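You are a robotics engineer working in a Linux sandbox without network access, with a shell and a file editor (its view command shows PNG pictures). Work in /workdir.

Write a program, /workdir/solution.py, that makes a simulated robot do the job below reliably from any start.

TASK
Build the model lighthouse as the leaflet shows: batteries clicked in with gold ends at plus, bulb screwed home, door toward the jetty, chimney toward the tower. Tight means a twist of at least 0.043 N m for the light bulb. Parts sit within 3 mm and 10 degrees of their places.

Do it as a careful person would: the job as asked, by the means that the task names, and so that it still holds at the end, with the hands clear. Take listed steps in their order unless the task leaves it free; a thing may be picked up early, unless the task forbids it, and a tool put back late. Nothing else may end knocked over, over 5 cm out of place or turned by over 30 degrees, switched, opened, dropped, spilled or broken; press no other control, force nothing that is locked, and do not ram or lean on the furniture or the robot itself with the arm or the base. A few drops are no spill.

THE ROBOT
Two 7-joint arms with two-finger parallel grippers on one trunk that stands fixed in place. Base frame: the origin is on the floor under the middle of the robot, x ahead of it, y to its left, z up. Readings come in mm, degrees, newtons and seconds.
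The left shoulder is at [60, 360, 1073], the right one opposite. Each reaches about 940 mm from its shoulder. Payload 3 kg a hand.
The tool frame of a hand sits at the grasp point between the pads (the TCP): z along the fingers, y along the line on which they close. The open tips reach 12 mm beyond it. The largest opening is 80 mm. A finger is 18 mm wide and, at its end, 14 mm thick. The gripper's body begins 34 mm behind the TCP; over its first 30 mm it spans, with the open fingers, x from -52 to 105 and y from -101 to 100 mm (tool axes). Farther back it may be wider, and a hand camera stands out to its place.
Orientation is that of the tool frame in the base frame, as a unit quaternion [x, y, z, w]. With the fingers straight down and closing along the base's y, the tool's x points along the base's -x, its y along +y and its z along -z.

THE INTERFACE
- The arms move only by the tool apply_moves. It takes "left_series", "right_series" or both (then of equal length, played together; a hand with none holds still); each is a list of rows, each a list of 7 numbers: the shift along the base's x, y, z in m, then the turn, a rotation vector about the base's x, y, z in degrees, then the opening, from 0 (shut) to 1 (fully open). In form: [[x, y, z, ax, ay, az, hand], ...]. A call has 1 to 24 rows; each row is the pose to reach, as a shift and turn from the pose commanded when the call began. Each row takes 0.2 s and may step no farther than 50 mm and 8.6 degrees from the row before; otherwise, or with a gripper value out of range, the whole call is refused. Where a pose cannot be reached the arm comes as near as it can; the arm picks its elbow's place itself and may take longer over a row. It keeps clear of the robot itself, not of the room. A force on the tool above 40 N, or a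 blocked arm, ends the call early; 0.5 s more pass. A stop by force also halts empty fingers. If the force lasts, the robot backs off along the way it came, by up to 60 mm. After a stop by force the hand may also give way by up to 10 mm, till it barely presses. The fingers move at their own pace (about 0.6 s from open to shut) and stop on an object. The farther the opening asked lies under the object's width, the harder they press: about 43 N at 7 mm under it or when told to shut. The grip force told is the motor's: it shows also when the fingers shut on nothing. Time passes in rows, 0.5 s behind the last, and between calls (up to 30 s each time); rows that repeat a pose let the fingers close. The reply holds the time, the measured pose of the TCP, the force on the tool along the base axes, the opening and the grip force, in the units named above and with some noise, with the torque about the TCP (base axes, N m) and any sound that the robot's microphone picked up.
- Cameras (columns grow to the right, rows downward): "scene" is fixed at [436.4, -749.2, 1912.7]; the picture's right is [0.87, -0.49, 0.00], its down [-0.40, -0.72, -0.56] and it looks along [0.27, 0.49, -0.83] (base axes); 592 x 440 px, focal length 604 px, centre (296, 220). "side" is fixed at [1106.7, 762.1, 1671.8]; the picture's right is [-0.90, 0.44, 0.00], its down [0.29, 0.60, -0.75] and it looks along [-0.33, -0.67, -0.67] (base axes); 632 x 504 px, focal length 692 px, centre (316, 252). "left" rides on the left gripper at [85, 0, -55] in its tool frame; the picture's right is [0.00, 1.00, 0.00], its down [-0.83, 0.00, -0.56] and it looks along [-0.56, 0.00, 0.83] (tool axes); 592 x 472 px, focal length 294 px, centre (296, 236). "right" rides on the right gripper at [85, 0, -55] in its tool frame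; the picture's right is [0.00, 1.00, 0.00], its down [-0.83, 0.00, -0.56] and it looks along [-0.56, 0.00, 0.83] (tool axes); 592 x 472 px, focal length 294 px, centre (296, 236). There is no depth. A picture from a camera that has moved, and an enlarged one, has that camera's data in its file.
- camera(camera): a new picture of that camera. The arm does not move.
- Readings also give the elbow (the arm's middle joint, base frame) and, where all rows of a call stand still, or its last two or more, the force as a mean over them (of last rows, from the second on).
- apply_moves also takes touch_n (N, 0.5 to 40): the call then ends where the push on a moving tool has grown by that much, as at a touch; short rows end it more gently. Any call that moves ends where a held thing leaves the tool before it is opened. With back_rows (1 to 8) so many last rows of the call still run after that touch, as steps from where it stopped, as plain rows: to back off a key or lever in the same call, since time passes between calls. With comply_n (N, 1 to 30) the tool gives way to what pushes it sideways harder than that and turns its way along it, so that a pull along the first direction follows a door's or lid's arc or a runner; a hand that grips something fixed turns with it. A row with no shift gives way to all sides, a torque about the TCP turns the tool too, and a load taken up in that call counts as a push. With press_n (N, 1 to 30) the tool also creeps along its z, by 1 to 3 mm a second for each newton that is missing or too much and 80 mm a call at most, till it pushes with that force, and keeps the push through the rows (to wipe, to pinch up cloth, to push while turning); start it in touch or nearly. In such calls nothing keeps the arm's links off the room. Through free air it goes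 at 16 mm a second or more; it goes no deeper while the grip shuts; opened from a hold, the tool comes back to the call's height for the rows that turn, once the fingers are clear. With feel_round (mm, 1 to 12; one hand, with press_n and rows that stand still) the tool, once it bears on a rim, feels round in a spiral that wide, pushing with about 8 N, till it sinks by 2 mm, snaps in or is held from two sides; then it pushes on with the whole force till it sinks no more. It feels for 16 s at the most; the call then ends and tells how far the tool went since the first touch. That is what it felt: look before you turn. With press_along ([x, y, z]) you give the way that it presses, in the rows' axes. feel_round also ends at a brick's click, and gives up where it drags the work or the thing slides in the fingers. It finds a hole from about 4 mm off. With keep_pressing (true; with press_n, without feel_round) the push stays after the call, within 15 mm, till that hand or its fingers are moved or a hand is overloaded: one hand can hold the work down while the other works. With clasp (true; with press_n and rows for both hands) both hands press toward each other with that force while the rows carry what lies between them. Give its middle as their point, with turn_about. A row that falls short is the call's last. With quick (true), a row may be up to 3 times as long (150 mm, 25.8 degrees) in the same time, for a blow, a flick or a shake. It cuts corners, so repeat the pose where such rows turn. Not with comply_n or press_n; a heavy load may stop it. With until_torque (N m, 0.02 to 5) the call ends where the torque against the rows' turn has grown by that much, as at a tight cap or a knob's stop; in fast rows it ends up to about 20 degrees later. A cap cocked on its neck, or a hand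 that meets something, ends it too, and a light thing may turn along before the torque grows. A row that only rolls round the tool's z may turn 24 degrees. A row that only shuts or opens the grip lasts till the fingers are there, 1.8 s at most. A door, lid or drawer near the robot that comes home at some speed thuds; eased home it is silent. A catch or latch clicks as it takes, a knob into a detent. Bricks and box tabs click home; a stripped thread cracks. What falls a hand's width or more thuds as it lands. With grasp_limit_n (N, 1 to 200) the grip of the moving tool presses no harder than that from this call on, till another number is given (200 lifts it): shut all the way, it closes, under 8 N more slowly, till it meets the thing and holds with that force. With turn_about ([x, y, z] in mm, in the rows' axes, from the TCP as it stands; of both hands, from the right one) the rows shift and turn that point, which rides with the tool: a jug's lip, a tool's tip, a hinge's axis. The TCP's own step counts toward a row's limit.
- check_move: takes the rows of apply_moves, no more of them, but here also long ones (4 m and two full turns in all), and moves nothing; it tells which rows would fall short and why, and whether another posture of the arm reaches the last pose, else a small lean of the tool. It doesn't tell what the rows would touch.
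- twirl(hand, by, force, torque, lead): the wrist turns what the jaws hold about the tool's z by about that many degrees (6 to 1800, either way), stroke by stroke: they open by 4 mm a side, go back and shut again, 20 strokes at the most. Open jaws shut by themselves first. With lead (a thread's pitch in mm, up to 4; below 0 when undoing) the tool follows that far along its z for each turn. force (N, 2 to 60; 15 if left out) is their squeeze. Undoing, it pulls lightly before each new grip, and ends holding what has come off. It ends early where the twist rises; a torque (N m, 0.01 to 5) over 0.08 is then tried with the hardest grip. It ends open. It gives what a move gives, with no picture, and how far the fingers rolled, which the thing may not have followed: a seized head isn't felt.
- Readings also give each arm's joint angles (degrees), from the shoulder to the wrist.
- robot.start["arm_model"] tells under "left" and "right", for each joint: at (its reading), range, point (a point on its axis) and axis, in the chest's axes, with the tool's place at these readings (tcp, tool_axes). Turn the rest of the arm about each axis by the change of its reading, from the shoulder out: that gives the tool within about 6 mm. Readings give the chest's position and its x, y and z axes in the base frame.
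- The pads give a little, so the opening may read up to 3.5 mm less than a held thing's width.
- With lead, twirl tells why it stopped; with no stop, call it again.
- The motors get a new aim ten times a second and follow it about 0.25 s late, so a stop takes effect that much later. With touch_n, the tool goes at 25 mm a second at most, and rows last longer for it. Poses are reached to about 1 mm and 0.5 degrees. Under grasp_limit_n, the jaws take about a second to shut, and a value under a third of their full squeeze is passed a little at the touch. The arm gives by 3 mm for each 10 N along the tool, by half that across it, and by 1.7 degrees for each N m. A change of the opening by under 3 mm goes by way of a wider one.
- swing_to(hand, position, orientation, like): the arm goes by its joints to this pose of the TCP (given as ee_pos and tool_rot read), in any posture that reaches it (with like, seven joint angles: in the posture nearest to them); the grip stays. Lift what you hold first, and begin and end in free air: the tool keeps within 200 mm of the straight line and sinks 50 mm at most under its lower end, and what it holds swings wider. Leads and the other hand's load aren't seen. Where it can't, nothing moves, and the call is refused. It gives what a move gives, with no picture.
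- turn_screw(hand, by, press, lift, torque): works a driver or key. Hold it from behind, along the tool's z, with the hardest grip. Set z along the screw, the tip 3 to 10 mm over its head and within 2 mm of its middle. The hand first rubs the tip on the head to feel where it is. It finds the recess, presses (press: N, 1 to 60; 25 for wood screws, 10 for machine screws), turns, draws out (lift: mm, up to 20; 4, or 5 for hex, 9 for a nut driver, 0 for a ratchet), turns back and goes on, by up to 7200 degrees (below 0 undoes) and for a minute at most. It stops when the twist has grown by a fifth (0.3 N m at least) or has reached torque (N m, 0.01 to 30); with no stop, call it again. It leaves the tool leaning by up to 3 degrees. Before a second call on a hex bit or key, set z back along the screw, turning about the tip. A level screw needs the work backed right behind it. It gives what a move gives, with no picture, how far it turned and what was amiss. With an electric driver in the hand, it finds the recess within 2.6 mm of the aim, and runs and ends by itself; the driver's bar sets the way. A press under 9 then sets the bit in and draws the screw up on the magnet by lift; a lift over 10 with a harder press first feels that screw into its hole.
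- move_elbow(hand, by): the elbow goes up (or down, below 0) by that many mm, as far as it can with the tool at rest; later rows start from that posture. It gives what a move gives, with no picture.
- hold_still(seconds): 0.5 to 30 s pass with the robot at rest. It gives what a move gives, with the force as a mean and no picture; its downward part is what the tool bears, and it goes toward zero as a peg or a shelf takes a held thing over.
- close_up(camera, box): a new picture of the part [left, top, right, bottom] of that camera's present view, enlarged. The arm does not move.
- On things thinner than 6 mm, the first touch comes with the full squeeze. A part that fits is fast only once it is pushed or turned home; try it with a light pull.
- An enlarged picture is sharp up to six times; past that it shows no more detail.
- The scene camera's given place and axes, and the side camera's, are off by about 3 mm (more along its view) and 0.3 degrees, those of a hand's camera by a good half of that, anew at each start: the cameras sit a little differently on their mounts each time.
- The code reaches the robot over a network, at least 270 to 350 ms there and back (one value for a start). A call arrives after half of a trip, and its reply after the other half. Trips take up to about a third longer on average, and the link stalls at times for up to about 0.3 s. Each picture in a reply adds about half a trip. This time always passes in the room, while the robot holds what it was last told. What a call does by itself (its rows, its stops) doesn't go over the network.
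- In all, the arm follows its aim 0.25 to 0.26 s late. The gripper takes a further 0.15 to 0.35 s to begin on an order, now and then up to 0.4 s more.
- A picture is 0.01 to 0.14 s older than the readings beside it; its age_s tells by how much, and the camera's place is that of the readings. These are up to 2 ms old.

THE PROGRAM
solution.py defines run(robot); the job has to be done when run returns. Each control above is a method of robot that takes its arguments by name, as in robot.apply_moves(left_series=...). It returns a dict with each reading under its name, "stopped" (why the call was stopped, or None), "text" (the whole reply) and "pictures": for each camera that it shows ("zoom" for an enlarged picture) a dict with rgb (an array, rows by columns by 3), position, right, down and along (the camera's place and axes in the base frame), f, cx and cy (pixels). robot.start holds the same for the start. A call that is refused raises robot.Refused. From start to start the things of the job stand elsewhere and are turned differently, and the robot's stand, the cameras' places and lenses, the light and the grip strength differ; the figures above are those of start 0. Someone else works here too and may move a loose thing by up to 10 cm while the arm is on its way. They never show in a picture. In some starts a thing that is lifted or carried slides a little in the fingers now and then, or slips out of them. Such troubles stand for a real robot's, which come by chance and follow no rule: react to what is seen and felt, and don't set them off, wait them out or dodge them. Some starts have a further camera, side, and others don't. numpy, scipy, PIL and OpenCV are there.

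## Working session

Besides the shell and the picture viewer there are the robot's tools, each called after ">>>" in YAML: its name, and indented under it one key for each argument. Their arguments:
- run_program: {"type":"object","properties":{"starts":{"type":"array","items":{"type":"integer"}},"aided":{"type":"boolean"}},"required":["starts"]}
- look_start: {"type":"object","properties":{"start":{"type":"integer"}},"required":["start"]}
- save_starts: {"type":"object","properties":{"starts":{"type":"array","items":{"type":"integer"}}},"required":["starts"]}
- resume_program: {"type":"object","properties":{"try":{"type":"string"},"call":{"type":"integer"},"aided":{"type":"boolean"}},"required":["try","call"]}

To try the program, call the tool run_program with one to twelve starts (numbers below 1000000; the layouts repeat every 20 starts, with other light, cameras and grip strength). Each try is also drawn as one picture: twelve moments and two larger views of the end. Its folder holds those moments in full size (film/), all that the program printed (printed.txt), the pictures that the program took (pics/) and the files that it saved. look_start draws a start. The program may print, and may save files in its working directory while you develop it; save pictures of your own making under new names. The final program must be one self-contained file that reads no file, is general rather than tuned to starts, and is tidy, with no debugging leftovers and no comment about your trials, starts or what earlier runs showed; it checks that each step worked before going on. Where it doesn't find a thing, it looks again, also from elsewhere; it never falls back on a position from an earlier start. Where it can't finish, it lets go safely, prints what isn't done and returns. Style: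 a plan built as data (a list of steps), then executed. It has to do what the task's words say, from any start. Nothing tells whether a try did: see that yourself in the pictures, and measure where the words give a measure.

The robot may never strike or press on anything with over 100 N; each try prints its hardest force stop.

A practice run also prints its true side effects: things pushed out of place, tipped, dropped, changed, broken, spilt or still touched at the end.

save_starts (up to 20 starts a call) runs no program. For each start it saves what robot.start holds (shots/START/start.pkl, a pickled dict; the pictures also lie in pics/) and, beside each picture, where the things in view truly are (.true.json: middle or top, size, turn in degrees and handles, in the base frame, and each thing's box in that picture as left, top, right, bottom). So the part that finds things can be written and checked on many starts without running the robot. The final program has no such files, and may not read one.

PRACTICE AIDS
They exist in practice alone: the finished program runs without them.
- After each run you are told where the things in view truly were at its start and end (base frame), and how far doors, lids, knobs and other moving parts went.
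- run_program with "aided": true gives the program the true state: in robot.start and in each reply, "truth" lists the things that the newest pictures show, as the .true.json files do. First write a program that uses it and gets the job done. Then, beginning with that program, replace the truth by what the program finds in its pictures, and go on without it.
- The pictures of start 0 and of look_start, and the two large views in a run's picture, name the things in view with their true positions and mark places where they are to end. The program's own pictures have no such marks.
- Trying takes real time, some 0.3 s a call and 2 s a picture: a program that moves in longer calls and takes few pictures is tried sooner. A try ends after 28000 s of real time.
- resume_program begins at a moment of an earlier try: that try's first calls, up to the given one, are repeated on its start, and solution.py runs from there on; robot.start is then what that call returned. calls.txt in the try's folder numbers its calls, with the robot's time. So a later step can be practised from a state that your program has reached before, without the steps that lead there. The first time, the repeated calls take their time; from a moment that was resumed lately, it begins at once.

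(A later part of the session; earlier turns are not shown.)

```bash
cd /workdir; cat src/4_*.py src/5_*.py
```

```text
# ---------------------------------------------------------------- the arms

FINGERS_DOWN = np.diag([-1.0, 1.0, -1.0, 1.0])
WIDEST = 80
UPPER_ARM, FOREARM, WRIST_OFFSET, FLANGE, LONGEST_STRETCH = 327, 393, 88, 207, 708
FOREARM_DROOP = np.radians(12)      # of the forearm's axis under the line from elbow to wrist
POSTURE_AT_REST = [0, -25, 0, 146, 0, 58, -100]

# The hand in the tool frame: a finger as (thickness, from z, to z), the rest as boxes.
FINGER = [(15, 3, 12), (17.5, -8, 3), (27, -34, -8)]
FINGER_SHAPE = Shape([block(18, thick, *span, y=thick / 2) for thick, *span in FINGER])
HAND = [((-32, -101, -100), (32, 101, -34)), ((-52, -16, -70), (-30, 16, -34)),
        ((32, -22, -85), (110, 22, -40)), ((-60, -60, -270), (60, 60, -100))]
HAND_CORNERS = np.array([corner for box in HAND for corner in itertools.product(*zip(*box))])


def tool_pose(at, yaw, roll=0, tilt=0):
    """Fingers down, then swung toward the camera's side by tilt and turned by yaw."""
    return frame(at) @ spin(yaw) @ frame(turn=(roll, tilt, 0)) @ FINGERS_DOWN


def path_through(stances, stride):
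    """Tool poses from the first stance (left out) through the others, at most a stride apart."""
    poses = []
    for a, b in zip(stances, stances[1:]):
        count = int(max(norm((b - a)[:3]) / stride, norm((b - a)[3:]) / 7.5)) + 1
        poses += [tool_pose(s[:3], *s[3:]) for s in np.linspace(a, b, count + 1)[1:]]
    return poses


def hand_boxes(narrowest, widest):
    """The room that the hand takes while its opening goes from one width to the other."""
    fingers = [np.sort([(-9, side * narrowest / 2, top), (9, side * (widest / 2 + thick), tip)], 0)
               for thick, top, tip in FINGER for side in (-1, 1)]
    return np.array(HAND + fingers, float)


def headroom(pose, boxes, cloud, margin):
    """How far above the pose the boxes, coming straight down, get within margin of the cloud."""
    reach = abs(boxes[:, 1] - boxes[:, 0] + 2 * margin) @ abs(pose[:3, :3]).T / 2
    middles = apply(pose, boxes.mean(1))
    low, high = (middles - reach).min(0), (middles + reach).max(0) + 1000 * UP
    cloud = cloud[((low < cloud) & (cloud < high)).all(1)]
    up = np.where(abs(pose[2, :3]) < 1e-6, 1e-6, pose[2, :3])
    points = apply(inv(pose), cloud)[:, None]
    one, other = (points - boxes[:, 0] + margin) / up, (points - boxes[:, 1] - margin) / up
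    enters, leaves = np.minimum(one, other).max(2), np.maximum(one, other).min(2)
    return leaves[enters < leaves].max(initial=-np.inf)


def camera_turn(picture):
    axes = np.array([picture[axis] for axis in ("right", "down", "along")]).T
    return frame(turn=Rotation.from_matrix(axes).as_rotvec(degrees=True))


class Arm:
    """One arm with its gripper and camera."""

    def __init__(self, robot, side):
        self.robot, self.side, self.sign = robot, side, 1 if side == "left" else -1
        start, picture = robot.start, robot.start["pictures"][side]
        self.shoulder = np.add(start["chest position"], start["arm_model"][side]["point"][1])
        self.rest = tool_pose(self.shoulder + (390, 90 * self.sign, -20), -90 * self.sign)
        self.opening = WIDEST
        self.note(start)
        self.lens = inv(self.pose) @ frame(picture["position"]) @ camera_turn(picture)
        self.mounting = inv(camera_turn(picture)) @ frame(-self.pose[:3, 3]) @ self.pose
        self.whole_view = View(picture, self.pose @ self.lens)

    def note(self, reply):
        turn = Rotation.from_quat(reply[f"{self.side}_tool_rot"]).as_rotvec(degrees=True)
        self.pose = frame(reply[f"{self.side}_ee_pos"], turn)
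        self.width = reply[f"{self.side}_gripper_width"]
        self.twist = abs(reply[f"{self.side}_joint angles"][2])
        self.reply = reply

    @property
    def eye(self):
        return (self.pose @ self.lens)[:3, 3]

    @property
    def resting(self):
        return norm(self.pose[:3, 3] - self.rest[:3, 3]) < 10

    def stance(self, pose):
        """Poses as x, y, z, yaw, roll and tilt; the yaw is unwound into the wrist's range."""
        x, y, z, at = (pose @ FINGERS_DOWN).T[:, :3]
        middle = heading((at.T - self.shoulder).T) - 45 * self.sign
        yaw = middle + wrap(heading((x[0] + y[1], x[1] - y[0])) - middle)
        scale = np.degrees(1) / np.sinc(np.arccos(np.clip(z[2], -0.99, 1)) / np.pi)
        return np.array([*at, yaw, scale * y[2], -scale * x[2]]).T

    def strain(self, poses):
        """How awkward the poses are for the arm, elbow up; infinite where it can't take them."""
        x, along = poses[:, :3, 0], poses[:, :3, 2]
        wrist = flange = poses[:, :3, 3] - FLANGE * along - self.shoulder
        for _ in range(3):
            stretch, out = norm(wrist, axis=1, keepdims=True), unit(wrist * (1, 1, 0))
            cosine = (stretch ** 2 + FOREARM ** 2 - UPPER_ARM ** 2) / (2 * FOREARM * stretch)
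            pitch = np.arccos(cosine.clip(-1, 1)) - np.arcsin(unit(wrist)[:, 2:]) + FOREARM_DROOP
            forearm, level = np.cos(pitch) * out - np.sin(pitch) * UP, np.cross(UP, out)
            hinge = unit(np.cross(forearm, along) + 0.35 * level)
            offset = unit(np.cross(along, hinge))
            wrist = flange - WRIST_OFFSET * offset
        stretch, wound = norm(wrist, axis=1), heading([dot(-x, offset), dot(-x, hinge)])
        wound = abs(wrap(wound + 45 * self.sign))
        return np.where((stretch > LONGEST_STRETCH) | (wound > 152) | (dot(hinge, level) < 0.1),
                        np.inf, np.maximum(stretch - 670, 0) / 12 + (wound / 150) ** 4)

    def play(self, poses, **options):
        """Runs through the poses. Tells whether a touch ended the move."""
        start = self.pose
        for first in range(0, len(poses), 22):
            batch = poses[first:first + 22]
            rows = [[*(pose[:3, 3] - start[:3, 3]) / 1000, *turn_between(start, pose),
                     self.opening / WIDEST] for pose in batch]
            self.note(self.robot.apply_moves(**{f"{self.side}_series": rows}, **options))
            stopped, start = self.reply["stopped"], batch[-1]
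            if stopped and "touch_n" in options and "changed by" in stopped:
                return True
            if stopped:
                raise Trouble(f"the {self.side} arm stopped: {stopped}")
        return False

    def go(self, *waypoints, stride=40, **options):
        """Moves along straight lines and comes to rest. Tells whether a touch ended the move."""
        poses = path_through(self.stance(np.array([self.pose, *waypoints])), stride)
        return self.play(poses + 2 * poses[-1:], **options)

    def lift(self, height, stride=10):
        self.go(raised(self.pose, height), stride=stride)

    def settle(self, goal, tolerance=0.4):
        """Moves to a pose nearby and corrects what the arm misses it by."""
        for _ in range(6):
            self.go(goal, stride=15)
            miss = self.pose[:3, 3] - goal[:3, 3]
            if norm(miss[:2]) < tolerance and norm(turn_between(self.pose, goal)) < 1:
                return
        if norm(miss) > 3:
            raise Trouble(f"the {self.side} arm stays {norm(miss):.0f} mm short of its aim")

    def untwist(self):
        """Takes out the twist that the upper arm gathers on its ways. The hand must be at rest."""
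        with suppress(self.robot.Refused):
            self.note(self.robot.swing_to(
                hand=self.side, position=self.rest[:3, 3].tolist(), like=POSTURE_AT_REST,
                orientation=Rotation.from_matrix(self.rest[:3, :3]).as_quat().tolist()))

    def set_opening(self, opening, **options):
        self.opening = min(opening, WIDEST)
        self.play([self.pose] * 2, **options)

    def holds(self, grip):
        """Whether the shut fingers still have the thing between them."""
        self.note(self.robot.hold_still(seconds=1))
        return grip.fits(self.width)

    def twirl(self, **options):
        """Turns what the fingers hold. Tells whether it got tight."""
        self.note(self.robot.twirl(hand=self.side, **options))
        self.opening = self.width
        return "torque" in (self.reply["stopped"] or "")

    def view(self, around=None, radius=0, screens=()):
        """A new picture of the hand's camera: whole, or enlarged around a point."""
        if around is None:
            picture = self.robot.camera(camera=self.side)["pictures"][self.side]
        else:
            whole, seen = self.whole_view, apply(inv(self.pose @ self.lens), around)
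            half = max(whole.f * radius / max(seen[2], 1), 40) * np.array([1.25, 1])
            box = np.clip(whole.pixels(seen) + [-half, half], 0, whole.size).round().astype(int)
            if (box[1] - box[0]).min() < 40:
                raise Trouble("the place is out of the camera's sight")
            picture = self.robot.close_up(camera=self.side, box=box.ravel().tolist())
            picture = picture["pictures"]["zoom"]
        self.pose = frame(self.pose[:3, 3]) @ camera_turn(picture) @ self.mounting
        fingers = [(FINGER_SHAPE, self.pose @ spin(side) @ frame((0, self.width / 2, 0)))
                   for side in (0, 180)]
        return View(picture, self.pose @ self.lens, [*fingers, *screens])


# ---------------------------------------------------------------- planning

TILTS = (0, 8, -8, 15, -15, 22, -22, 28, 33)    # of the hand against an upright part
LETTING_GO = 7      # how far the fingers open to let go
SWAY = 10           # the room left for a part to slide or swing in the fingers
RELAY = 6           # the cost of laying a part down on its way


@dataclass(eq=False)
class Part:
    kind: Kind
    pose: np.ndarray
    built_in: bool = False

    @property
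    def cloud(self):
        return apply(self.pose, self.kind.shape.cloud)

    @property
    def middle(self):
        return apply(self.pose, self.kind.shape.middle)

    def covers(self, points):
        """Which points lie over or under the part."""
        shape = self.kind.shape
        level = np.c_[points[:, :2], np.full(len(points), self.middle[2])]
        return (abs(apply(inv(self.pose), level) - shape.middle) < shape.high - shape.middle).all(1)


@dataclass(eq=False)
class Site:
    """What is known of the work place: the island, the parts, and the area that they lay in."""
    parts: list
    area: tuple = ((-np.inf, -np.inf), (np.inf, np.inf))
    stands: list = field(default_factory=list)

    @property
    def island(self):
        return self.parts[0]

    @property
    def floor(self):
        return self.island.pose[2, 3]

    def cloud(self):
        return np.vstack([part.cloud for part in self.parts]
                         + [apply(pose, kind.stand.cloud) for kind, pose in self.stands])

    def loose(self, kind):
        return [part for part in self.parts if part.kind is kind and not part.built_in]

    def forget(self, part):
        self.parts = [other for other in self.parts if other is not part]

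    def without(self, part):
        return replace(self, parts=[other for other in self.parts if other is not part])

    def move_island(self, pose):
        change = pose @ inv(self.island.pose)
        for part in self.parts:
            if part.built_in:
                part.pose = change @ part.pose

    def screens(self, eye, point, radius, without=None):
        """The parts that may hide from the eye what lies within radius of the point."""
        sight = np.linspace(eye, point, 30)
        return [(part.kind.shape, part.pose) for part in self.parts if part is not without
                and norm(sight - part.middle, axis=1).min() < radius + part.kind.shape.radius]

    def vacant(self, level, points):
        """Which places are free for a part: on the board or, at a higher level, on the island."""
        taken = np.any([part.covers(points) for part in self.parts[1:]], axis=0)
        return ~taken & (self.island.covers(points) == (level > 0))

    def mark_area(self):
        """Notes the area that the kit takes up, and the stands that parts lie in."""
        cloud = self.cloud()[:, :2]
        self.area = cloud.min(0) - 4, cloud.max(0) + 4
        self.stands = [(part.kind, part.pose) for part in self.parts
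                       if part.kind.stand and tilt_of(part.pose) < 10]

    def outside(self, points):
        """How far the points lie outside the kit's area."""
        return np.maximum(self.area[0] - points[..., :2], points[..., :2] - self.area[1]).max(-1)

    def sunk(self, points):
        """How deep the points dip into the clutter that may lie beside and behind the kit."""
        beyond = self.outside(np.maximum(points, (self.area[0][0], -np.inf, 0)))
        return (self.floor + 14 + np.clip(0.7 * beyond, 0, 70) - points[..., 2]).max(-1)

    def berths(self, kind):
        """The free poses for a part of that kind in the stands."""
        others = KDTree(np.vstack([part.cloud[:, :2] for part in self.parts]))
        poses = [pose @ frame((x, 0, 0)) @ turn for owner, pose in self.stands if owner is kind
                 for x in kind.berths for turn in spins(2)]
        return [pose for pose in poses
                if others.query(apply(pose, kind.shape.cloud)[:, :2])[0].min() > 8]

    def clearings(self, part, shoulders, attitudes, count):
        """Poses for a part in free places of the board: near it, roomy and within easy reach."""
        others, radius = KDTree(self.cloud()[:, :2]), part.kind.shape.radius
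        spots = np.mgrid[tuple(slice(low, high, 8) for low, high in zip(*self.area))]
        spots = spots.reshape(2, -1).T
        spots = spots[(self.outside(spots) < -0.6 * radius)
                      & ~np.any([other.covers(spots) for other in self.parts], axis=0)]
        room = others.query(spots)[0] - radius
        reach = KDTree(np.array(shoulders)[:, :2]).query(spots)[0]
        costs = (norm(spots - part.middle[:2], axis=1) + 4 * np.maximum(45 - room, 0)
                 + 2 * np.maximum(reach - 720, 0))
        chosen, poses = [], []
        for spot in spots[room > -0.2 * radius][costs[room > -0.2 * radius].argsort()]:
            if len(chosen) < count and all(norm(spot - other) > 35 for other in chosen):
                chosen.append(spot)
        for spot, attitude in itertools.product(chosen, attitudes):
            alike = part.kind.alike(attitude)
            for yaw in np.arange(0, 360 / alike, 45) if alike else [0]:
                pose = frame((*spot, self.floor)) @ spin(heading(self.island.pose[:, 0]) + yaw)
                cloud = apply(pose @ attitude, part.kind.shape.cloud)
                if self.outside(cloud).max() < 0 and others.query(cloud[:, :2])[0].min() > 10:
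                    poses.append(pose @ attitude)
        return poses


@dataclass(eq=False)
class Grasp:
    """How a part is held and, once that is planned, where it is taken and set down."""
    arm: Arm
    part: Part
    grip: Grip
    hold: np.ndarray            # the part's pose in the tool frame
    cost: float
    pick: np.ndarray = None     # the part's pose where it is taken, in the turn that suits the hand
    place: np.ndarray = None    # the same where it is let go
    rise: float = 0             # how high over that place the hand has to stop
    rest: np.ndarray = None     # the pose that it then comes to on the board; None in its seat

    @property
    def opening(self):
        return min(self.grip.width + self.grip.gap, WIDEST)

    def tool(self, pose, height=0):
        """The tool's pose with the part at that height over a pose."""
        return raised(pose @ inv(self.hold), height)


def cheapest(grasps):
    feasible = [grasp for grasp in grasps if grasp and grasp.cost < np.inf]
    return min(feasible, key=lambda grasp: grasp.cost, default=None)


def plain_holds(kind, grip):
    """Tool poses, in the part's frame, that come from its top; with their costs."""
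    for tilt in TILTS:
        if abs(tilt) <= grip.lean:
            sine, cosine = np.sin(np.radians(tilt)), np.cos(np.radians(tilt))
            at = (6 * sine, 0, grip.low + 12 * cosine + 9 * abs(sine))
            yield tool_pose(at, 0, tilt=tilt), 0


def slanting_holds(kind, grip):
    """Tool poses that come from any side, for a part that has fallen over; with their costs."""
    if abs(grip.aside) < 1 and kind.lies != (UPRIGHT,):
        waist = (0, 0, np.clip(kind.shape.middle[2], grip.low + 4, grip.low + 6.5))
        cloud = apply(spin(90 - grip.across), kind.shape.cloud)
        for tilt in range(-180, 180, 12):
            tool = tool_pose(waist, 0, tilt=tilt)
            back = max(0, -30 - apply(inv(tool), cloud)[:, 2].min())
            for x, z, cost in ((0, 0, 2), (0, 7, 3), (6, 8, 4), (-6, 8, 4)):
                yield tool @ frame((x, 0, -max(z, back))), cost


class Planner:
    """Plans how a part gets to its seat: straight, or laid down and taken anew on the way."""

    def __init__(self, site, arms, part, shunned=()):
        self.site, self.arms, self.part, self.shunned = site.without(part), arms, part, shunned
        self.kind, self.cloud = part.kind, self.site.cloud()

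    def grasps(self, family, tight=False):
        """The holds of a family for both hands; tight ones come down with less room to spare."""
        found = []
        for arm, grip in itertools.product(self.arms, self.kind.grips):
            grip = replace(grip, gap=8, cost=grip.cost + 4) if tight else grip
            for side in (0, 180) if self.kind.symmetry == 1 or grip.aside else (0,):
                axes = spin(grip.across - 90) @ frame((0, grip.aside, 0), (0, 0, side))
                for tool, cost in family(self.kind, replace(grip, across=grip.across + side)):
                    found.append(Grasp(arm, self.part, grip, inv(axes @ tool), grip.cost + cost))
        return found

    def clearings(self, attitudes, count):
        return self.site.clearings(self.part, [arm.shoulder for arm in self.arms], attitudes, count)

    def upright_rests(self):
        upright = [attitude for attitude in self.kind.attitudes() if tilt_of(attitude) < 10]
        return self.site.berths(self.kind) or self.clearings(upright, 6)

    def any_rests(self):
        return self.site.berths(self.kind) + self.clearings(self.kind.attitudes(), 3)

    def awkwardness(self, grasp, poses, opening):
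        """The costs of having the part in these poses, apart from the things around it."""
        arm, tools = grasp.arm, poses @ inv(grasp.hold)
        corners = (tools[:, :3, :3] @ HAND_CORNERS.T + tools[:, :3, 3:]).transpose(0, 2, 1)
        tips = tools[:, 2, :3] @ np.transpose(rect(18, opening + 30, 12)) + tools[:, 2, 3:]
        bottom = (poses[:, 2, :3] @ self.kind.shape.cloud.T + poses[:, 2, 3:]).min(1)
        grounded = (corners[..., 2].min(1) < self.site.floor + 5) | (tips.min(1) < bottom + 0.5)
        *_, roll, tilt = arm.stance(tools).T
        costs = (np.maximum(arm.strain(tools), arm.strain(raised(tools, 80))) + abs(roll) / 5
                 + np.maximum(self.site.sunk(corners), 0) / 10 + np.maximum(tilt / 24, -tilt / 14))
        for who, tool in self.shunned:
            near = abs(tools - tool)[:, :3] < (0.3, 0.3, 0.3, 15)
            costs += 4 * (who is arm) * near.all((1, 2))
        return np.where(grounded, np.inf, costs)

    def approach(self, grasp, poses, opening, fall=0, extra=0):
        """Of these poses of the part, the one that the hand comes down to best.

        Gives the cost, the pose, and how far above it (at most by fall) the hand must stop.
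        """
        best, tools = (np.inf, None, 0), poses @ inv(grasp.hold)
        usable = (abs(tools[:, 2, 1]) < 0.45) & (tools[:, 2, 2] < -0.3)
        if not usable.any():
            return best
        poses, tools, boxes = poses[usable], tools[usable], hand_boxes(grasp.grip.width, opening)
        costs = self.awkwardness(grasp, poses, opening) + (extra + 0 * usable)[usable]
        for k in costs.argsort()[:40]:
            if costs[k] >= best[0]:
                break
            for margin, price in ((1, 4), (2.5, 2), (4, 1), (8, 0)):
                rise = max(0, headroom(tools[k], boxes, self.cloud, margin))
                if rise > fall:
                    break
                if costs[k] + price + 4 * rise / (fall + 1) < best[0]:
                    best = costs[k] + price + 4 * rise / (fall + 1), poses[k], rise
        return best

    def taking(self, grasp, pose):
        cost, pick, _ = self.approach(grasp, self.kind.turns(pose), grasp.opening)
        return grasp.cost + cost, pick

    def seating(self, grasp, seat, fall):
        cost, place, rise = self.approach(
            grasp, self.kind.turns(seat), grasp.grip.width + LETTING_GO, fall, grasp.grip.risk)
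        return replace(grasp, cost=cost, place=place, rise=rise, rest=None)

    def leanings(self, rest):
        """The poses from which the part, let go, sinks to that rest; and their costs."""
        spot = frame((*apply(rest, self.kind.shape.middle)[:2], self.site.floor))
        leans = (12, 22) if tilt_of(rest) < 10 else (12,)
        turns = [UPRIGHT] + [apply(spin(heading(rest[:, 1]) + side), (lean, 0, 0))
                             for lean in leans for side in range(0, 360, 45)]
        poses = [self.kind.turns(spot @ self.kind.lying(frame(turn=turn) @ rest)) for turn in turns]
        return np.concatenate(poses), np.repeat(norm(turns, axis=1) / 2.5, len(poses[0]))

    def laying(self, grasp, rest, poses, extra=0):
        cost, place, _ = self.approach(grasp, poses, grasp.grip.width + LETTING_GO, extra=extra)
        return replace(grasp, cost=cost, place=place, rise=0, rest=rest)

    def search(self, grasps, rests, seat, fall, leaning=False):
        """The first move of the cheapest way to the seat, with the part laid down at any rests."""
        landings = [self.leanings(rest) if leaning else (self.kind.turns(rest),) for rest in rests]
        taking = cache(lambda grasp, k: self.taking(grasp, rests[k])[0])
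        laying = cache(lambda grasp, k: self.laying(grasp, rests[k], *landings[k]))
        firsts = {grasp: self.taking(grasp, self.part.pose) for grasp in grasps}
        firsts = {grasp: first for grasp, first in firsts.items() if first[0] < np.inf}
        if not firsts:
            return None
        onward = {grasp: self.seating(grasp, seat, fall) for grasp in (grasps if rests else firsts)}
        for _ in range(3 if leaning else 1):
            ends = {grasp: end.cost for grasp, end in onward.items() if end.cost < np.inf}
            for k in range(len(rests)):
                rest_of_way = RELAY + min((taking(grasp, k) + cost for grasp, cost in ends.items()),
                                          default=np.inf)
                for grasp in onward if leaning else firsts:
                    if rest_of_way < onward[grasp].cost:
                        move = laying(grasp, k)
                        if move.cost + rest_of_way < onward[grasp].cost:
                            onward[grasp] = replace(move, cost=move.cost + rest_of_way)
            best = cheapest(replace(onward[grasp], pick=pick, cost=cost + onward[grasp].cost)
                            for grasp, (cost, pick) in firsts.items())
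            if best:
                return best

    def next_move(self, seat, fall):
        """The next move on the part's way to its seat, or None if there is no way."""
        plain, tight = self.grasps(plain_holds), self.grasps(plain_holds, tight=True)
        move = self.search(plain, [], seat, fall)
        if not move or move.cost > 16:
            move = self.search(plain + tight, self.upright_rests(), seat, fall)
        return move or self.search(tight + self.grasps(slanting_holds, tight=True),
                                   self.any_rests(), seat, fall, leaning=True)

    def put_down(self, grasp):
        """The best way to get the part out of the hand: where it was taken, or in a free place."""
        for rests in ([grasp.pick], self.upright_rests(), self.any_rests()):
            move = cheapest(self.laying(grasp, rest, *self.leanings(rest)) for rest in rests)
            if move:
                return move
        return replace(grasp, place=grasp.pick, rest=grasp.pick)

    def move_aside(self):
        """The best move that lays the part upright somewhere else, or None."""
        rests = [rest for rest in self.upright_rests()
                 if norm(rest[:2, 3] - self.part.pose[:2, 3]) > 40]
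        moves = []
        for grasp in self.grasps(plain_holds) + self.grasps(plain_holds, tight=True):
            cost, pick = self.taking(grasp, self.part.pose)
            if cost < np.inf:
                move = cheapest(self.laying(grasp, rest, self.kind.turns(rest)) for rest in rests)
                moves.append(move and replace(move, pick=pick, cost=cost + move.cost))
        return cheapest(moves)


def route(site, arm, goal, held=None):
    """Poses on the way to a goal, clear of all things. A part is carried as low as may be."""
    boxes, load = hand_boxes(0, arm.width if held else WIDEST), HAND_CORNERS
    cloud = site.without(held and held.part).cloud()
    start, end = arm.stance(arm.pose), arm.stance(goal)
    if held:
        load = apply(held.hold, held.part.kind.shape.cloud)
        boxes = np.r_[boxes, [[load.min(0) - SWAY, load.max(0) + SWAY]]]
        start[2] = end[2] = min(start[2], end[2])

    def heights(poses, margin):
        return poses[:, 2, 3] + [
            max(0, headroom(pose, boxes, cloud, margin), site.sunk(apply(pose, HAND_CORNERS)) + 30,
                site.sunk(apply(pose, load)) + 6) for pose in poses]

    def toll(poses):
        return (((heights(poses, 20) - site.floor) / 40) ** 3 + np.minimum(arm.strain(poses), 1000)
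                + np.maximum(site.outside(poses[:, :3, 3]), 0) + 1)

    stances = detour(start, end, toll) if held and norm((end - start)[:2]) > 60 else [start, end]
    path = np.array([arm.pose, *path_through(stances, 18 if held else 24)])
    needs = maximum_filter1d(heights(path, 10), 3)
    path[:, 2, 3] = np.minimum(np.maximum.accumulate(needs), np.maximum.accumulate(needs[::-1])[::-1])
    return [*path, goal]


def detour(start, end, toll):
    """The stances, beside the straight line and turned from it, that cost the least toll."""
    count = int(norm((end - start)[:2]) / 25) + 1
    ahead = (end - start) / count
    cells = np.mgrid[-2:count + 3, -4:5, -6:7].reshape(3, -1).T
    stances = start + cells @ [ahead, (-ahead[1], ahead[0], 0, 0, 0, 0), (0, 0, 0, 15, 0, 0)]
    tolls = toll(np.array([tool_pose(s[:3], *s[3:]) for s in stances]))
    lattice = KDTree(cells)
    first, last = lattice.query([(0, 0, 0), (count, 0, 0)])[1]
    links = lattice.sparse_distance_matrix(lattice, 1.8).tocsr().multiply(tolls)
    onward, way = dijkstra(links, indices=last, return_predecessors=True)[1], [first]
    while way[-1] != last:
        way.append(onward[way[-1]])
    return stances[way]
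```

```bash
cd /workdir; cat src/6_*.py; cat dev/hook.py dev/drop.py dev/dA.py
```

```text
# ---------------------------------------------------------------- finding things

SURE = 0.55         # the share of its edges from which a fit is believed
GOOD = 0.72         # the same, from which no better fit is looked for
VIEWPOINTS = [(700, 200, 1040), (715, 110, 1000), (680, 350, 1000), (560, 200, 1040)]
TABLE_HEIGHTS = (750, 720, 780, 690, 810)
LEVELS = (0, 9, 24)     # of the board, the island's water and its rock

# How far a pose may be off: shifts along x, y, z, and turns about them.
ON_THE_LEVEL = (4, 4, 0, 0, 0, 6)
ANYHOW = (4, 4, 5, 7, 7, 6)
IN_HAND = (2.5, 0.4, 3.5, 1, 4, 1)
SLID = (7, 0.4, 7, 1, 7, 1)
SEATED = (1, 1, 2.5, 2, 2, 2)


def refine(view, kind, guess, spread, axes=np.eye(4)):
    spread = np.multiply(spread, [1, 1, 1, 1, 1, kind.alike(guess) > 0])
    return locate(view, kind.shape, guess, spread, axes)


def refine_widely(view, kind, guess, spread):
    """Refines a pose within the spread, or beyond it where that fits clearly better."""
    pose, agreement = refine(view, kind, guess, spread)
    if agreement < GOOD:
        other, better = refine(view, kind, guess, ANYHOW)
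        if better > agreement + 0.12 and norm(other[:3, 3] - guess[:3, 3]) < 25:
            return other, better
    return pose, agreement


def best_of(view, kind, fits):
    """Of the fits, the one whose edges and colours agree best; and how well."""
    rated = [(pose, agreement * view.colouring(kind, pose)) for pose, agreement in fits]
    return max(rated, key=lambda result: result[1])


class Surveyor:
    """Moves the hands about the work place and keeps track of what lies where."""

    def __init__(self, robot, needed):
        self.arms = [Arm(robot, side) for side in ("right", "left")]
        self.needed = Counter(needed)
        self.site = None
        self.held = None        # the grasp, while a hand holds a part

    def move(self, arm, goal):
        waypoints = route(self.site, arm, goal, self.held) if self.site else [goal]
        arm.go(*waypoints, stride=20 if self.held else 40)

    def park(self, arm):
        if not arm.resting:
            self.move(arm, arm.rest)
        if arm.twist > 20:
            arm.untwist()

    def travel(self, arm, goal):
        """Brings a hand to a pose, with the other one out of the way."""
        for other in self.arms:
            if other is not arm or arm.twist > 55 and not self.held:
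                self.park(other)
        self.move(arm, goal)

    def viewpoints(self):
        """Brings the hands in turn over the table; gives each with its picture."""
        for (x, y, z), arm in itertools.product(VIEWPOINTS, self.arms):
            self.travel(arm, tool_pose((x, y * arm.sign, z), -180 * arm.sign, tilt=20))
            yield arm, arm.view()

    def close_up(self, arm, kind, pose, without=None, margin=12):
        middle, radius = apply(pose, kind.shape.middle), kind.shape.radius + margin
        return arm.view(middle, radius, self.site.screens(arm.eye, middle, radius, without))

    def look(self, arm, part, guess, spread, sure=SURE):
        """Updates a part's pose from a close-up; forgets the part if it isn't near the guess."""
        view = self.close_up(arm, part.kind, guess, without=part)
        pose, agreement = refine_widely(view, part.kind, guess, spread)
        if agreement < sure or view.colouring(part.kind, pose) < 0.3:
            self.site.forget(part)
            raise Trouble("it isn't where it should be")
        part.pose = pose

    def find_island(self):
        for arm, view in self.viewpoints():
            for height in TABLE_HEIGHTS:
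                for _, guess in view.spot(ISLAND, frame((0, 0, height)), None, 1):
                    close = arm.view(apply(guess, (0, 0, 42)), 130)
                    pose, agreement = refine(close, ISLAND, guess, (5, 5, 8, 0, 0, 3))
                    if agreement > 0.48:
                        self.site = Site([Part(ISLAND, pose, built_in=True)])
                        return
        raise Trouble("the island is nowhere to be seen")

    def calibrate(self):
        """Finds how the hands' cameras sit, and the island, by viewing that from several sides."""
        island, sights = self.site.island.pose, []
        target = apply(island, (0, 0, 42))

        def moved(x):
            return island @ frame(x[:3], (0, 0, x[3]))

        def correction(x, arm):
            return frame(*x[4:].reshape(2, 2, 3)[self.arms.index(arm)])

        def place(arm, view, x):
            return inv(view.pose @ correction(x, arm)) @ moved(x)

        for arm in self.arms[::-1]:
            for yaw, lean in ((-180, 35), (-180, 12), (-90, 12), (0, 12), (80, 12)):
                pose = (spin(heading(target - arm.shoulder)) @ frame(turn=(0, -lean, 0))
                        @ spin(arm.sign * yaw) @ FINGERS_DOWN)
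                self.travel(arm, frame(target - 190 * pose[:3, 2]) @ pose)
                view = arm.view(target, 105)
                sights.append((view, ISLAND.shape, partial(place, arm, view)))
        spread = np.array([10, 10, 10, 3] + 2 * [2, 2, 2, 0.4, 0.4, 0.4])
        numbers, agreement = fit(sights, spread, 0 * spread, reaches=(6, 4, 3, 2, 1, 0.6, 0.4))
        if agreement < 0.5:
            raise Trouble("the hands' views of the island don't agree")
        self.site.island.pose = moved(numbers)
        for arm in self.arms:
            arm.lens = arm.lens @ correction(numbers, arm)

    def follow_island(self, arm):
        """Takes up a shift of the island, if the hand has a good sight of it."""
        island = self.site.island
        view = self.close_up(arm, ISLAND, island.pose, without=island)
        pose, agreement = refine(view, ISLAND, island.pose, (2, 2, 0, 0, 0, 1))
        if agreement >= SURE:
            self.site.move_island(pose)

    def missing(self, kind):
        return self.needed[kind] - sum(part.kind is kind for part in self.site.parts)

    def guesses(self, view, kind, fallen, count):
        """Where a picture may show a part: as laid out, or fallen anyhow. The best come first."""
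        ways = itertools.product(kind.attitudes(), LEVELS) if fallen else [(kind.ready(), 0)]
        found = [guess for attitude, level in ways for guess in view.spot(
            kind, raised(attitude, self.site.floor + level), partial(self.site.vacant, level), count)]
        return [pose for _, pose in sorted(found, key=lambda guess: -guess[0])]

    def identify(self, arm, kind, guess, fallen):
        """Adds a part of that kind to the site, if its edges and colours are near the guess."""
        view = self.close_up(arm, kind, guess, margin=25 if fallen else 12)
        guesses = [guess, guess @ spin(180)] if kind.symmetry == 1 else [guess]
        if fallen:
            guesses += self.guesses(view, kind, fallen, 1)[:6]
        pose, quality = best_of(
            view, kind, [refine_widely(view, kind, guess, ON_THE_LEVEL) for guess in guesses])
        if fallen and 0.25 < quality < GOOD:
            pose, quality = best_of(view, kind, [
                refine(view, kind, leant, ANYHOW) for leant in leant_poses(kind, pose)])
        part = Part(kind, pose)
        if (quality >= SURE and part.cloud[:, 2].min() > self.site.floor - 12
                and all(norm(part.middle - other.middle) > 10 for other in self.site.parts)):
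            self.site.parts.append(part)

    def scan(self, arm, view, kind, fallen, doubtful):
        """Looks closely at the places where a picture may show missing parts of a kind."""
        tried = []
        for guess in self.guesses(view, kind, fallen, 2) if self.missing(kind) else []:
            middle = Part(kind, guess).middle
            if self.missing(kind) and len(tried) < 3 and all(norm(middle - m) > 30 for m in tried):
                tried.append(middle)
                self.identify(arm, kind, guess, fallen or doubtful)

    def survey(self, lost=None):
        """Finds the loose parts anew, going from viewpoint to viewpoint while any is missing."""
        self.site.parts = [part for part in self.site.parts if part.built_in]
        for number, (arm, view) in enumerate(self.viewpoints()):
            for kind in sorted(KINDS, key=lambda kind: kind is lost):
                self.scan(arm, view, kind, fallen=False, doubtful=kind is lost)
            for kind in KINDS if number else []:
                self.scan(arm, view, kind, fallen=True, doubtful=True)
            if not any(map(self.missing, KINDS)) or number > 2 and lost and not self.missing(lost):
                return

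    def prepare(self):
        self.find_island()
        self.calibrate()
        self.survey()
        self.site.mark_area()


def leant_poses(kind, pose):
    """The pose, and that part propped up on one side or another."""
    middle = apply(pose, kind.shape.middle)
    return [pose] + [frame(middle + 4 * UP, apply(spin(side), (18, 0, 0))) @ frame(-middle) @ pose
                     for side in range(0, 360, 60)]


# ---------------------------------------------------------------- building

ATTEMPTS = 8
HOVER = 60


@dataclass(frozen=True)
class Step:
    """A part, its seat in the island's frame, and how it is made fast there."""
    kind: Kind
    seat: tuple
    entry: float        # how high over the seat it begins to engage
    fall: float = 0     # how high over the seat it may be let go
    fasten: str = ""


class Builder(Surveyor):
    """Carries out the steps of a plan."""

    def __init__(self, robot, plan):
        super().__init__(robot, [step.kind for step in plan])
        self.seating = None     # the last grasp by which this step's part went to its seat
        self.shunned = []       # (arm, tool pose) of this step's picks that failed

    def planner(self, part, site=None):
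        return Planner(site or self.site, self.arms, part, self.shunned)

    def grip(self, grasp):
        """Comes down over the part, makes sure that it is between the fingers, and grips it."""
        arm, part = grasp.arm, grasp.part
        arm.opening = grasp.opening
        self.shunned.append((arm, grasp.tool(grasp.pick)))
        self.travel(arm, grasp.tool(grasp.pick, HOVER))
        self.look(arm, part, grasp.pick, ON_THE_LEVEL)
        grasp.pick, tool = part.pose, grasp.tool(part.pose)
        tips = apply(tool, rect(18, arm.opening + 30, 12))
        arm.settle(raised(tool, part.cloud[:, 2].max() + 4 - tips[:, 2].min()))
        arm.go(tool, stride=5, touch_n=4)
        self.look(arm, part, grasp.pick, ON_THE_LEVEL)
        if arm.pose[2, 3] - tool[2, 3] > 2.5:
            raise Trouble("the fingers met something on their way down")
        if norm(part.middle - apply(grasp.pick, part.kind.shape.middle)) > 3.5:
            raise Trouble("it has shifted")
        arm.set_opening(0, grasp_limit_n=part.kind.squeeze)
        if arm.width > grasp.grip.width + 1.5:
            arm.set_opening(arm.width + LETTING_GO)
            arm.lift(1.5)
            arm.set_opening(0)
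        if not grasp.grip.fits(arm.width):
            raise Trouble(f"the fingers shut to {arm.width:.0f} mm, not {grasp.grip.width:.0f} mm")
        self.shunned.pop()
        centring = (arm.pose[:3, 3] - tool[:3, 3]) @ tool[:3, 1] * tool[:3, 1]
        grasp.hold, self.held = inv(arm.pose) @ frame(centring) @ grasp.pick, grasp

    def check_hold(self):
        """Measures how the part sits in the fingers."""
        grasp, arm, part = self.held, self.held.arm, self.held.part
        expected, axes = arm.pose @ grasp.hold, spin(arm.stance(arm.pose)[3])
        if not grasp.grip.fits(arm.width):
            raise Trouble("it has slipped out of the fingers")
        view = self.close_up(arm, part.kind, expected, without=part)
        pose, agreement = refine(view, part.kind, expected, IN_HAND, axes)
        if agreement < SURE:
            swung = [arm.pose @ frame(turn=(0, swing, 0)) @ grasp.hold for swing in range(-90, 91, 15)]
            pose, agreement = max((refine(view, part.kind, guess, SLID, axes) for guess in swung),
                                  key=lambda result: result[1])
        if agreement >= SURE:
            grasp.hold, part.pose = inv(arm.pose) @ pose, pose
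        if agreement < SURE or norm(turn_between(expected, pose)) > 8:
            raise Trouble("it doesn't sit in the fingers as it was taken")

    def let_go(self):
        grasp, self.held = self.held, None
        grasp.part.pose = grasp.arm.pose @ grasp.hold
        grasp.arm.set_opening(grasp.grip.width + LETTING_GO)
        grasp.arm.lift(HOVER - 15)

    def set_down(self, move, checking=True):
        """Carries the held part to its place on the board, lowers it there and lets it go."""
        self.held, arm = move, move.arm
        self.travel(arm, move.tool(move.place, 20))
        if checking:
            self.check_hold()
        arm.go(move.tool(move.place, -2), stride=3, touch_n=4)
        self.let_go()
        self.look(arm, move.part, move.rest, ON_THE_LEVEL)

    def insert(self, step):
        """Carries the held part over its seat and lowers it until it has engaged."""
        grasp, arm = self.held, self.held.arm
        within, above = inv(self.site.island.pose) @ grasp.place, step.entry + 12 + SWAY
        self.travel(arm, grasp.tool(grasp.place, above))
        for shift in ((0, 0), (0, 0), (1, 0), (-1, 0), (0, 1), (0, -1)):
            self.check_hold()
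            goal = frame((*shift, 0)) @ grasp.tool(self.site.island.pose @ within)
            arm.settle(raised(goal, max(step.entry, grasp.rise) + 4))
            arm.go(raised(goal, grasp.rise or -1), stride=2.5, touch_n=6, comply_n=1.5)
            if arm.pose[2, 3] - goal[2, 3] < max(step.entry - 2.5, grasp.rise + 1.5):
                return
            arm.go(raised(goal, above), stride=10)
            grasp.part.pose = arm.pose @ grasp.hold
            self.follow_island(arm)
        raise Trouble("it doesn't go into its seat")

    def free_hands(self):
        """Lays down what is held, and raises the hands clear of the kit."""
        if self.held and self.held.arm.holds(self.held.grip):
            with suppress(Trouble):
                self.set_down(self.planner(self.held.part).put_down(self.held), checking=False)
        if self.held:
            self.site.forget(self.held.part)
            self.held = None
        for arm in self.arms:
            if arm.opening == 0:
                arm.set_opening(arm.width + LETTING_GO)
            if not arm.resting:
                arm.lift(30)

    def seat(self, step):
        return self.site.island.pose @ frame(step.seat)

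    def is_in(self, step, part, play=2):
        """Whether the part is in its seat, or at most by play above it."""
        off, symmetry = inv(self.seat(step)) @ part.pose, part.kind.symmetry
        twist = abs(wrap(heading(off[:, 0]) * symmetry)) / max(symmetry, 1)
        slack = 1 if play <= 2 else 2
        return (norm(off[:2, 3]) < 2.2 * slack and -2 < off[2, 3] < play
                and max(tilt_of(off), twist) < 7 * slack)

    def making_room(self, step, part):
        """A move that takes away a neighbour which keeps the hands from the part, or None."""
        others = [other for other in self.site.parts if other is not part and not other.built_in]
        for other in sorted(others, key=lambda other: norm(other.middle - part.middle))[:4]:
            move = self.planner(other).move_aside()
            if move and self.planner(part, self.site.without(other)).next_move(
                    self.seat(step), step.fall):
                return move

    def bring(self, step):
        """Takes a part of the step's kind to its seat, by way of handier places if need be."""
        for _ in range(5):
            parts = self.site.loose(step.kind)
            move = (cheapest(self.planner(part).next_move(self.seat(step), step.fall)
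                             for part in parts) or self.making_room(step, parts[0]))
            if not move:
                self.site.forget(parts[0])
                break
            self.grip(move)
            if move.rest is None:
                self.seating = move
                self.insert(step)
                return move.part
            self.set_down(move)
        raise Trouble("no hand can take it from where it lies to its seat")

    def click_in(self, step, part):
        """Lets the battery go over its clips and presses it home with the shut fingertips."""
        arm = self.seating.arm
        home = min((self.seat(step) @ tool_pose((0, 0, BATTERY.shape.high[2] + 12), yaw)
                    for yaw in (0, 180)), key=lambda pose: norm(turn_between(arm.pose, pose)))
        if self.held:
            self.let_go()
            self.look(arm, part, raised(self.seat(step), 3), SEATED)
            if not self.is_in(step, part, play=7):
                raise Trouble("it doesn't lie on its clips")
        else:
            self.travel(arm, raised(home, HOVER))
        arm.opening = 0
        arm.settle(raised(home, 12))
        for force in (10, 14, 14):
            arm.go(raised(home, -8), stride=2, touch_n=force)
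            if "snap" in arm.reply["text"]:
                break
        height = arm.pose[2, 3] - home[2, 3]
        arm.lift(HOVER - 15)
        if not -4 < height < 1.2:
            self.site.forget(part)
            raise Trouble("it doesn't click into its clips")

    def screw_in(self, step, part):
        """Turns the bulb, gripped along its axis, until it is tight."""
        if self.held and (norm(self.held.hold[:2, 3]) > 2.5 or tilt_of(self.held.hold) < 173):
            self.let_go()
            self.look(self.seating.arm, part, part.pose, SEATED)
        if not self.held:
            part.pose = frame((*self.seat(step)[:2, 3], part.pose[2, 3]))
            planner = self.planner(part)
            self.seating = planner.search(planner.grasps(plain_holds), [], self.seat(step), 0)
            if not self.seating:
                raise Trouble("no hand can grip it from above")
            self.grip(self.seating)
        arm, self.held = self.seating.arm, None
        part.pose = self.seat(step)
        if not any(arm.twirl(by=1440, force=10, torque=0.075, lead=1.8) for _ in range(4)):
            raise Trouble("it doesn't get tight")
        arm.lift(HOVER - 15)

    def find_again(self, step, attempt):
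        """Looks for the step's part: in its seat if it got that far, else all over the table."""
        if self.seating and self.missing(step.kind):
            arm, part = self.seating.arm, Part(step.kind, self.seat(step))
            self.travel(arm, self.seating.tool(self.seating.place, self.seating.rise + HOVER))
            with suppress(Trouble):
                self.look(arm, part, raised(part.pose, 3), SEATED, sure=0.65)
                self.site.parts.append(part)
        seated = any(self.is_in(step, part, 7) for part in self.site.loose(step.kind))
        if self.missing(step.kind) or attempt % 3 == 0 and not seated:
            self.survey(step.kind)
        if not self.site.loose(step.kind):
            raise Trouble("it is nowhere to be seen")

    def try_step(self, step):
        play = 7 if step.fasten else 2
        part = next((part for part in self.site.loose(step.kind)
                     if self.seating and self.is_in(step, part, play)), None) or self.bring(step)
        if step.fasten:
            getattr(self, step.fasten)(step, part)
        elif self.held:
            self.let_go()
        self.look(self.seating.arm, part, self.seat(step), SEATED)
        if not self.is_in(step, part):
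            raise Trouble("it doesn't sit right in its seat")
        part.pose, part.built_in = self.seat(step), True

    def build(self, step):
        self.seating, self.shunned = None, []
        for attempt in range(1, ATTEMPTS + 1):
            try:
                if attempt > 1:
                    self.free_hands()
                self.find_again(step, attempt)
                self.try_step(step)
                return
            except Trouble as trouble:
                print(f"{step.kind.name}, attempt {attempt}: {trouble}")
        raise Trouble(f"gave up on the {step.kind.name}")

    def withdraw(self):
        self.free_hands()
        for arm in self.arms:
            self.park(arm)


# ---------------------------------------------------------------- the plan

PLAN = [
    *(Step(BATTERY, (HOLDER[0], y, 27.2), entry=12, fall=17, fasten="click_in")
      for y in reversed(BAYS)),
    Step(JETTY, (35, -49, 9), entry=11),
    Step(COTTAGE, (*HOLDER, 24), entry=15),
    Step(ROOF, (*HOLDER, 50), entry=6),
    Step(CHIMNEY, (24, 20, 80), entry=10),
    *(Step(kind, (*POST, 24 + 24 * k), entry=130 - 24 * k, fall=80)
      for k, kind in enumerate(DRUMS)),
    Step(GALLERY, (*POST, 144), entry=10, fall=4),
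    Step(BULB, (*POST, 145.8), entry=10, fasten="screw_in"),
    Step(LANTERN, (*POST, 151.3), entry=25),
    Step(DOME, (*POST, 178.6), entry=7),
]


def run(robot):
    builder, to_do = Builder(robot, PLAN), list(PLAN)
    try:
        builder.prepare()
        while to_do:
            builder.build(to_do[0])
            to_do.pop(0)
    except (Trouble, robot.Refused) as trouble:
        print(f"Stopped: {trouble}")
    with suppress(Trouble, robot.Refused):
        builder.withdraw()
    if to_do:
        print("Not done: " + ", ".join(step.kind.name for step in to_do))
    else:
        print("The lighthouse is built.")


# ======== development logging
import time as _time, pickle as _pickle, traceback as _tb, builtins as _bi
np.set_printoptions(precision=1, suppress=True, linewidth=200)
_L=open('log.txt','w'); _N=[0]; _T=[0.0]; _CALL=[0]
def _log(*a): _bi.print('%.0f/%d'%(_T[0],_CALL[0]),*a,file=_L,flush=True)
def print(*a): _log('PRINT',*a); _bi.print('%.0fs'%_T[0],*a)
_locate=locate
def locate(view,shape,guess,spread,axes=np.eye(4),*a,**k):
    kind=[x for x in KINDS+[ISLAND] if x.shape is shape][0]
    t=_time.process_time(); pose,q=_locate(view,shape,guess,spread,axes,*a,**k); _N[0]+=1
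    im=np.ascontiguousarray(view.image[:,:,::-1]).astype(np.uint8)
    try:
        for u in view.outline(kind.shape,inv(view.pose)@pose)[1]: cv2.circle(im,tuple(np.round(u*16).astype(int).tolist()),14,(255,0,255),-1,cv2.LINE_AA,4)
    except Trouble: pass
    cv2.putText(im,'%d %s %.2f'%(_N[0],kind.name,q),(3,20),0,0.7,(0,255,255),2)
    cv2.imwrite('o%03d.jpg'%_N[0],im)
    import sys; f=sys._getframe(2)
    while f.f_code.co_name in('refine_widely','look','<listcomp>','<genexpr>','refine'): f=f.f_back
    who=f.f_code.co_name
    R=axes[:3,:3].T
    _log('  LOC',_N[0],who,kind.name,'q%.2f c%.2f'%(q,view.colouring(kind,pose)),pose[:3,3],'d',R@(apply(pose,kind.shape.middle)-apply(guess,kind.shape.middle)),R@turn_between(guess,pose),'%.1fs'%(_time.process_time()-t))
    return pose,q
_note=Arm.note
def _n(self,reply):
    _note(self,reply); _T[0]=reply['time_s']
    ex=[l[:150] for l in reply['text'].split('\n') if l.strip() and not l.startswith(('left_','right_','chest','time_s','left joints a','right joints a'))]
    import sys; f=sys._getframe(1); names=[]
    while f and len(names)<4: names.append(f.f_code.co_name); f=f.f_back
    _log('    mv',self.side[0],'<'.join(n for n in names if n not in('play','go')),self.stance(self.pose),'F',reply[self.side+'_contact_force'],'w',self.width,'J',[round(j) for j in reply[self.side+'_joint angles']],*ex)
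Arm.note=_n
_grip=Builder.grip
def _c(self,g):
    _log('PLAN',g.part.kind.name,g.arm.side,g.grip.width,'cost %.1f rise %.1f'%(g.cost,g.rise),g.arm.stance(g.pick@inv(g.hold)),g.arm.stance(g.place@inv(g.hold)),'seat' if g.rest is None else 'relay'); return _grip(self,g)
Builder.grip=_c
_cal=Builder.calibrate
def _k(self):
    _cal(self); P=self.site.island.pose; _log('CAL',P[:3,3],'%.2f'%heading(P[:,0]),[arm.lens[:3,3] for arm in self.arms])
Builder.calibrate=_k
_view=Arm.view; _V=[]
def _v(self,around=None,radius=0,screens=()):
    v=_view(self,around,radius,screens); _V.append((_N[0]+1,self.side,v.pose,v.f,v.centre,self.pose,self.width)); return v
Arm.view=_v
_run=run
_TR={}
class _Spy:
    def __init__(s,r): s._r=r; s.start=r.start; s.Refused=r.Refused; s.n=0
    def __getattr__(s,name):
        def f(**k):
            r=getattr(s._r,name)(**k); s.n+=1; _CALL[0]=s.n
            for t in r.get('truth') or []:
                key=t['name']+('' if t['name']!='battery' else str(t['centre']))
                val=(t.get('centre'),t.get('yaw'),t.get('tilt'))
                if 'pictures' in r and r['pictures'] and _TR.get(key)!=val: _TR[key]=val; _log('  TRUE',t['name'],*val)
            return r
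        return f
def run(robot):
    try: _run(_Spy(robot))
    except Exception: _log(_tb.format_exc()); raise
    finally: _pickle.dump(_V,open('views.pkl','wb')); _log('cpu %.0f'%_time.process_time())


# ======== development: drops injected on purpose, to practise the recovery
_DROP={}; _RNG=[None]
_ins=Builder.insert
def _insert(self,step):
    k=PLAN.index(step)
    if _RNG[0] is None:
        seed=int(abs(self.arms[0].robot.start['left_ee_pos'][0])*10+abs(self.arms[0].robot.start['right_ee_pos'][1])*1000)+DROP_SEED
        _RNG[0]=r=np.random.default_rng(seed)
        for j in r.choice(DROP_FROM,DROP_N,replace=False): _DROP[int(j)]=r.uniform(0.15,1)
        _log('DROPS',_DROP)
    if k in _DROP:
        g=self.held; arm=g.arm; f=_DROP.pop(k)
        way=route(self.site,arm,g.tool(g.place,step.entry+12+SWAY),g)
        poses=path_through(arm.stance(np.array([arm.pose,*way])),20); n=max(2,int(f*len(poses)))
        arm.play(poses[:n]); arm.opening=min(80,g.grip.width+10); arm.play((poses[n:]+poses[-1:]*4)[:4]); arm.set_opening(0)
        _log('DROPPED',g.part.kind.name,(arm.pose@g.hold)[:3,3])
        raise Trouble('dropped on purpose')
    _ins(self,step)
Builder.insert=_insert
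DROP_SEED=0; DROP_FROM=[5,8,10,11,12,13,14]; DROP_N=4
```

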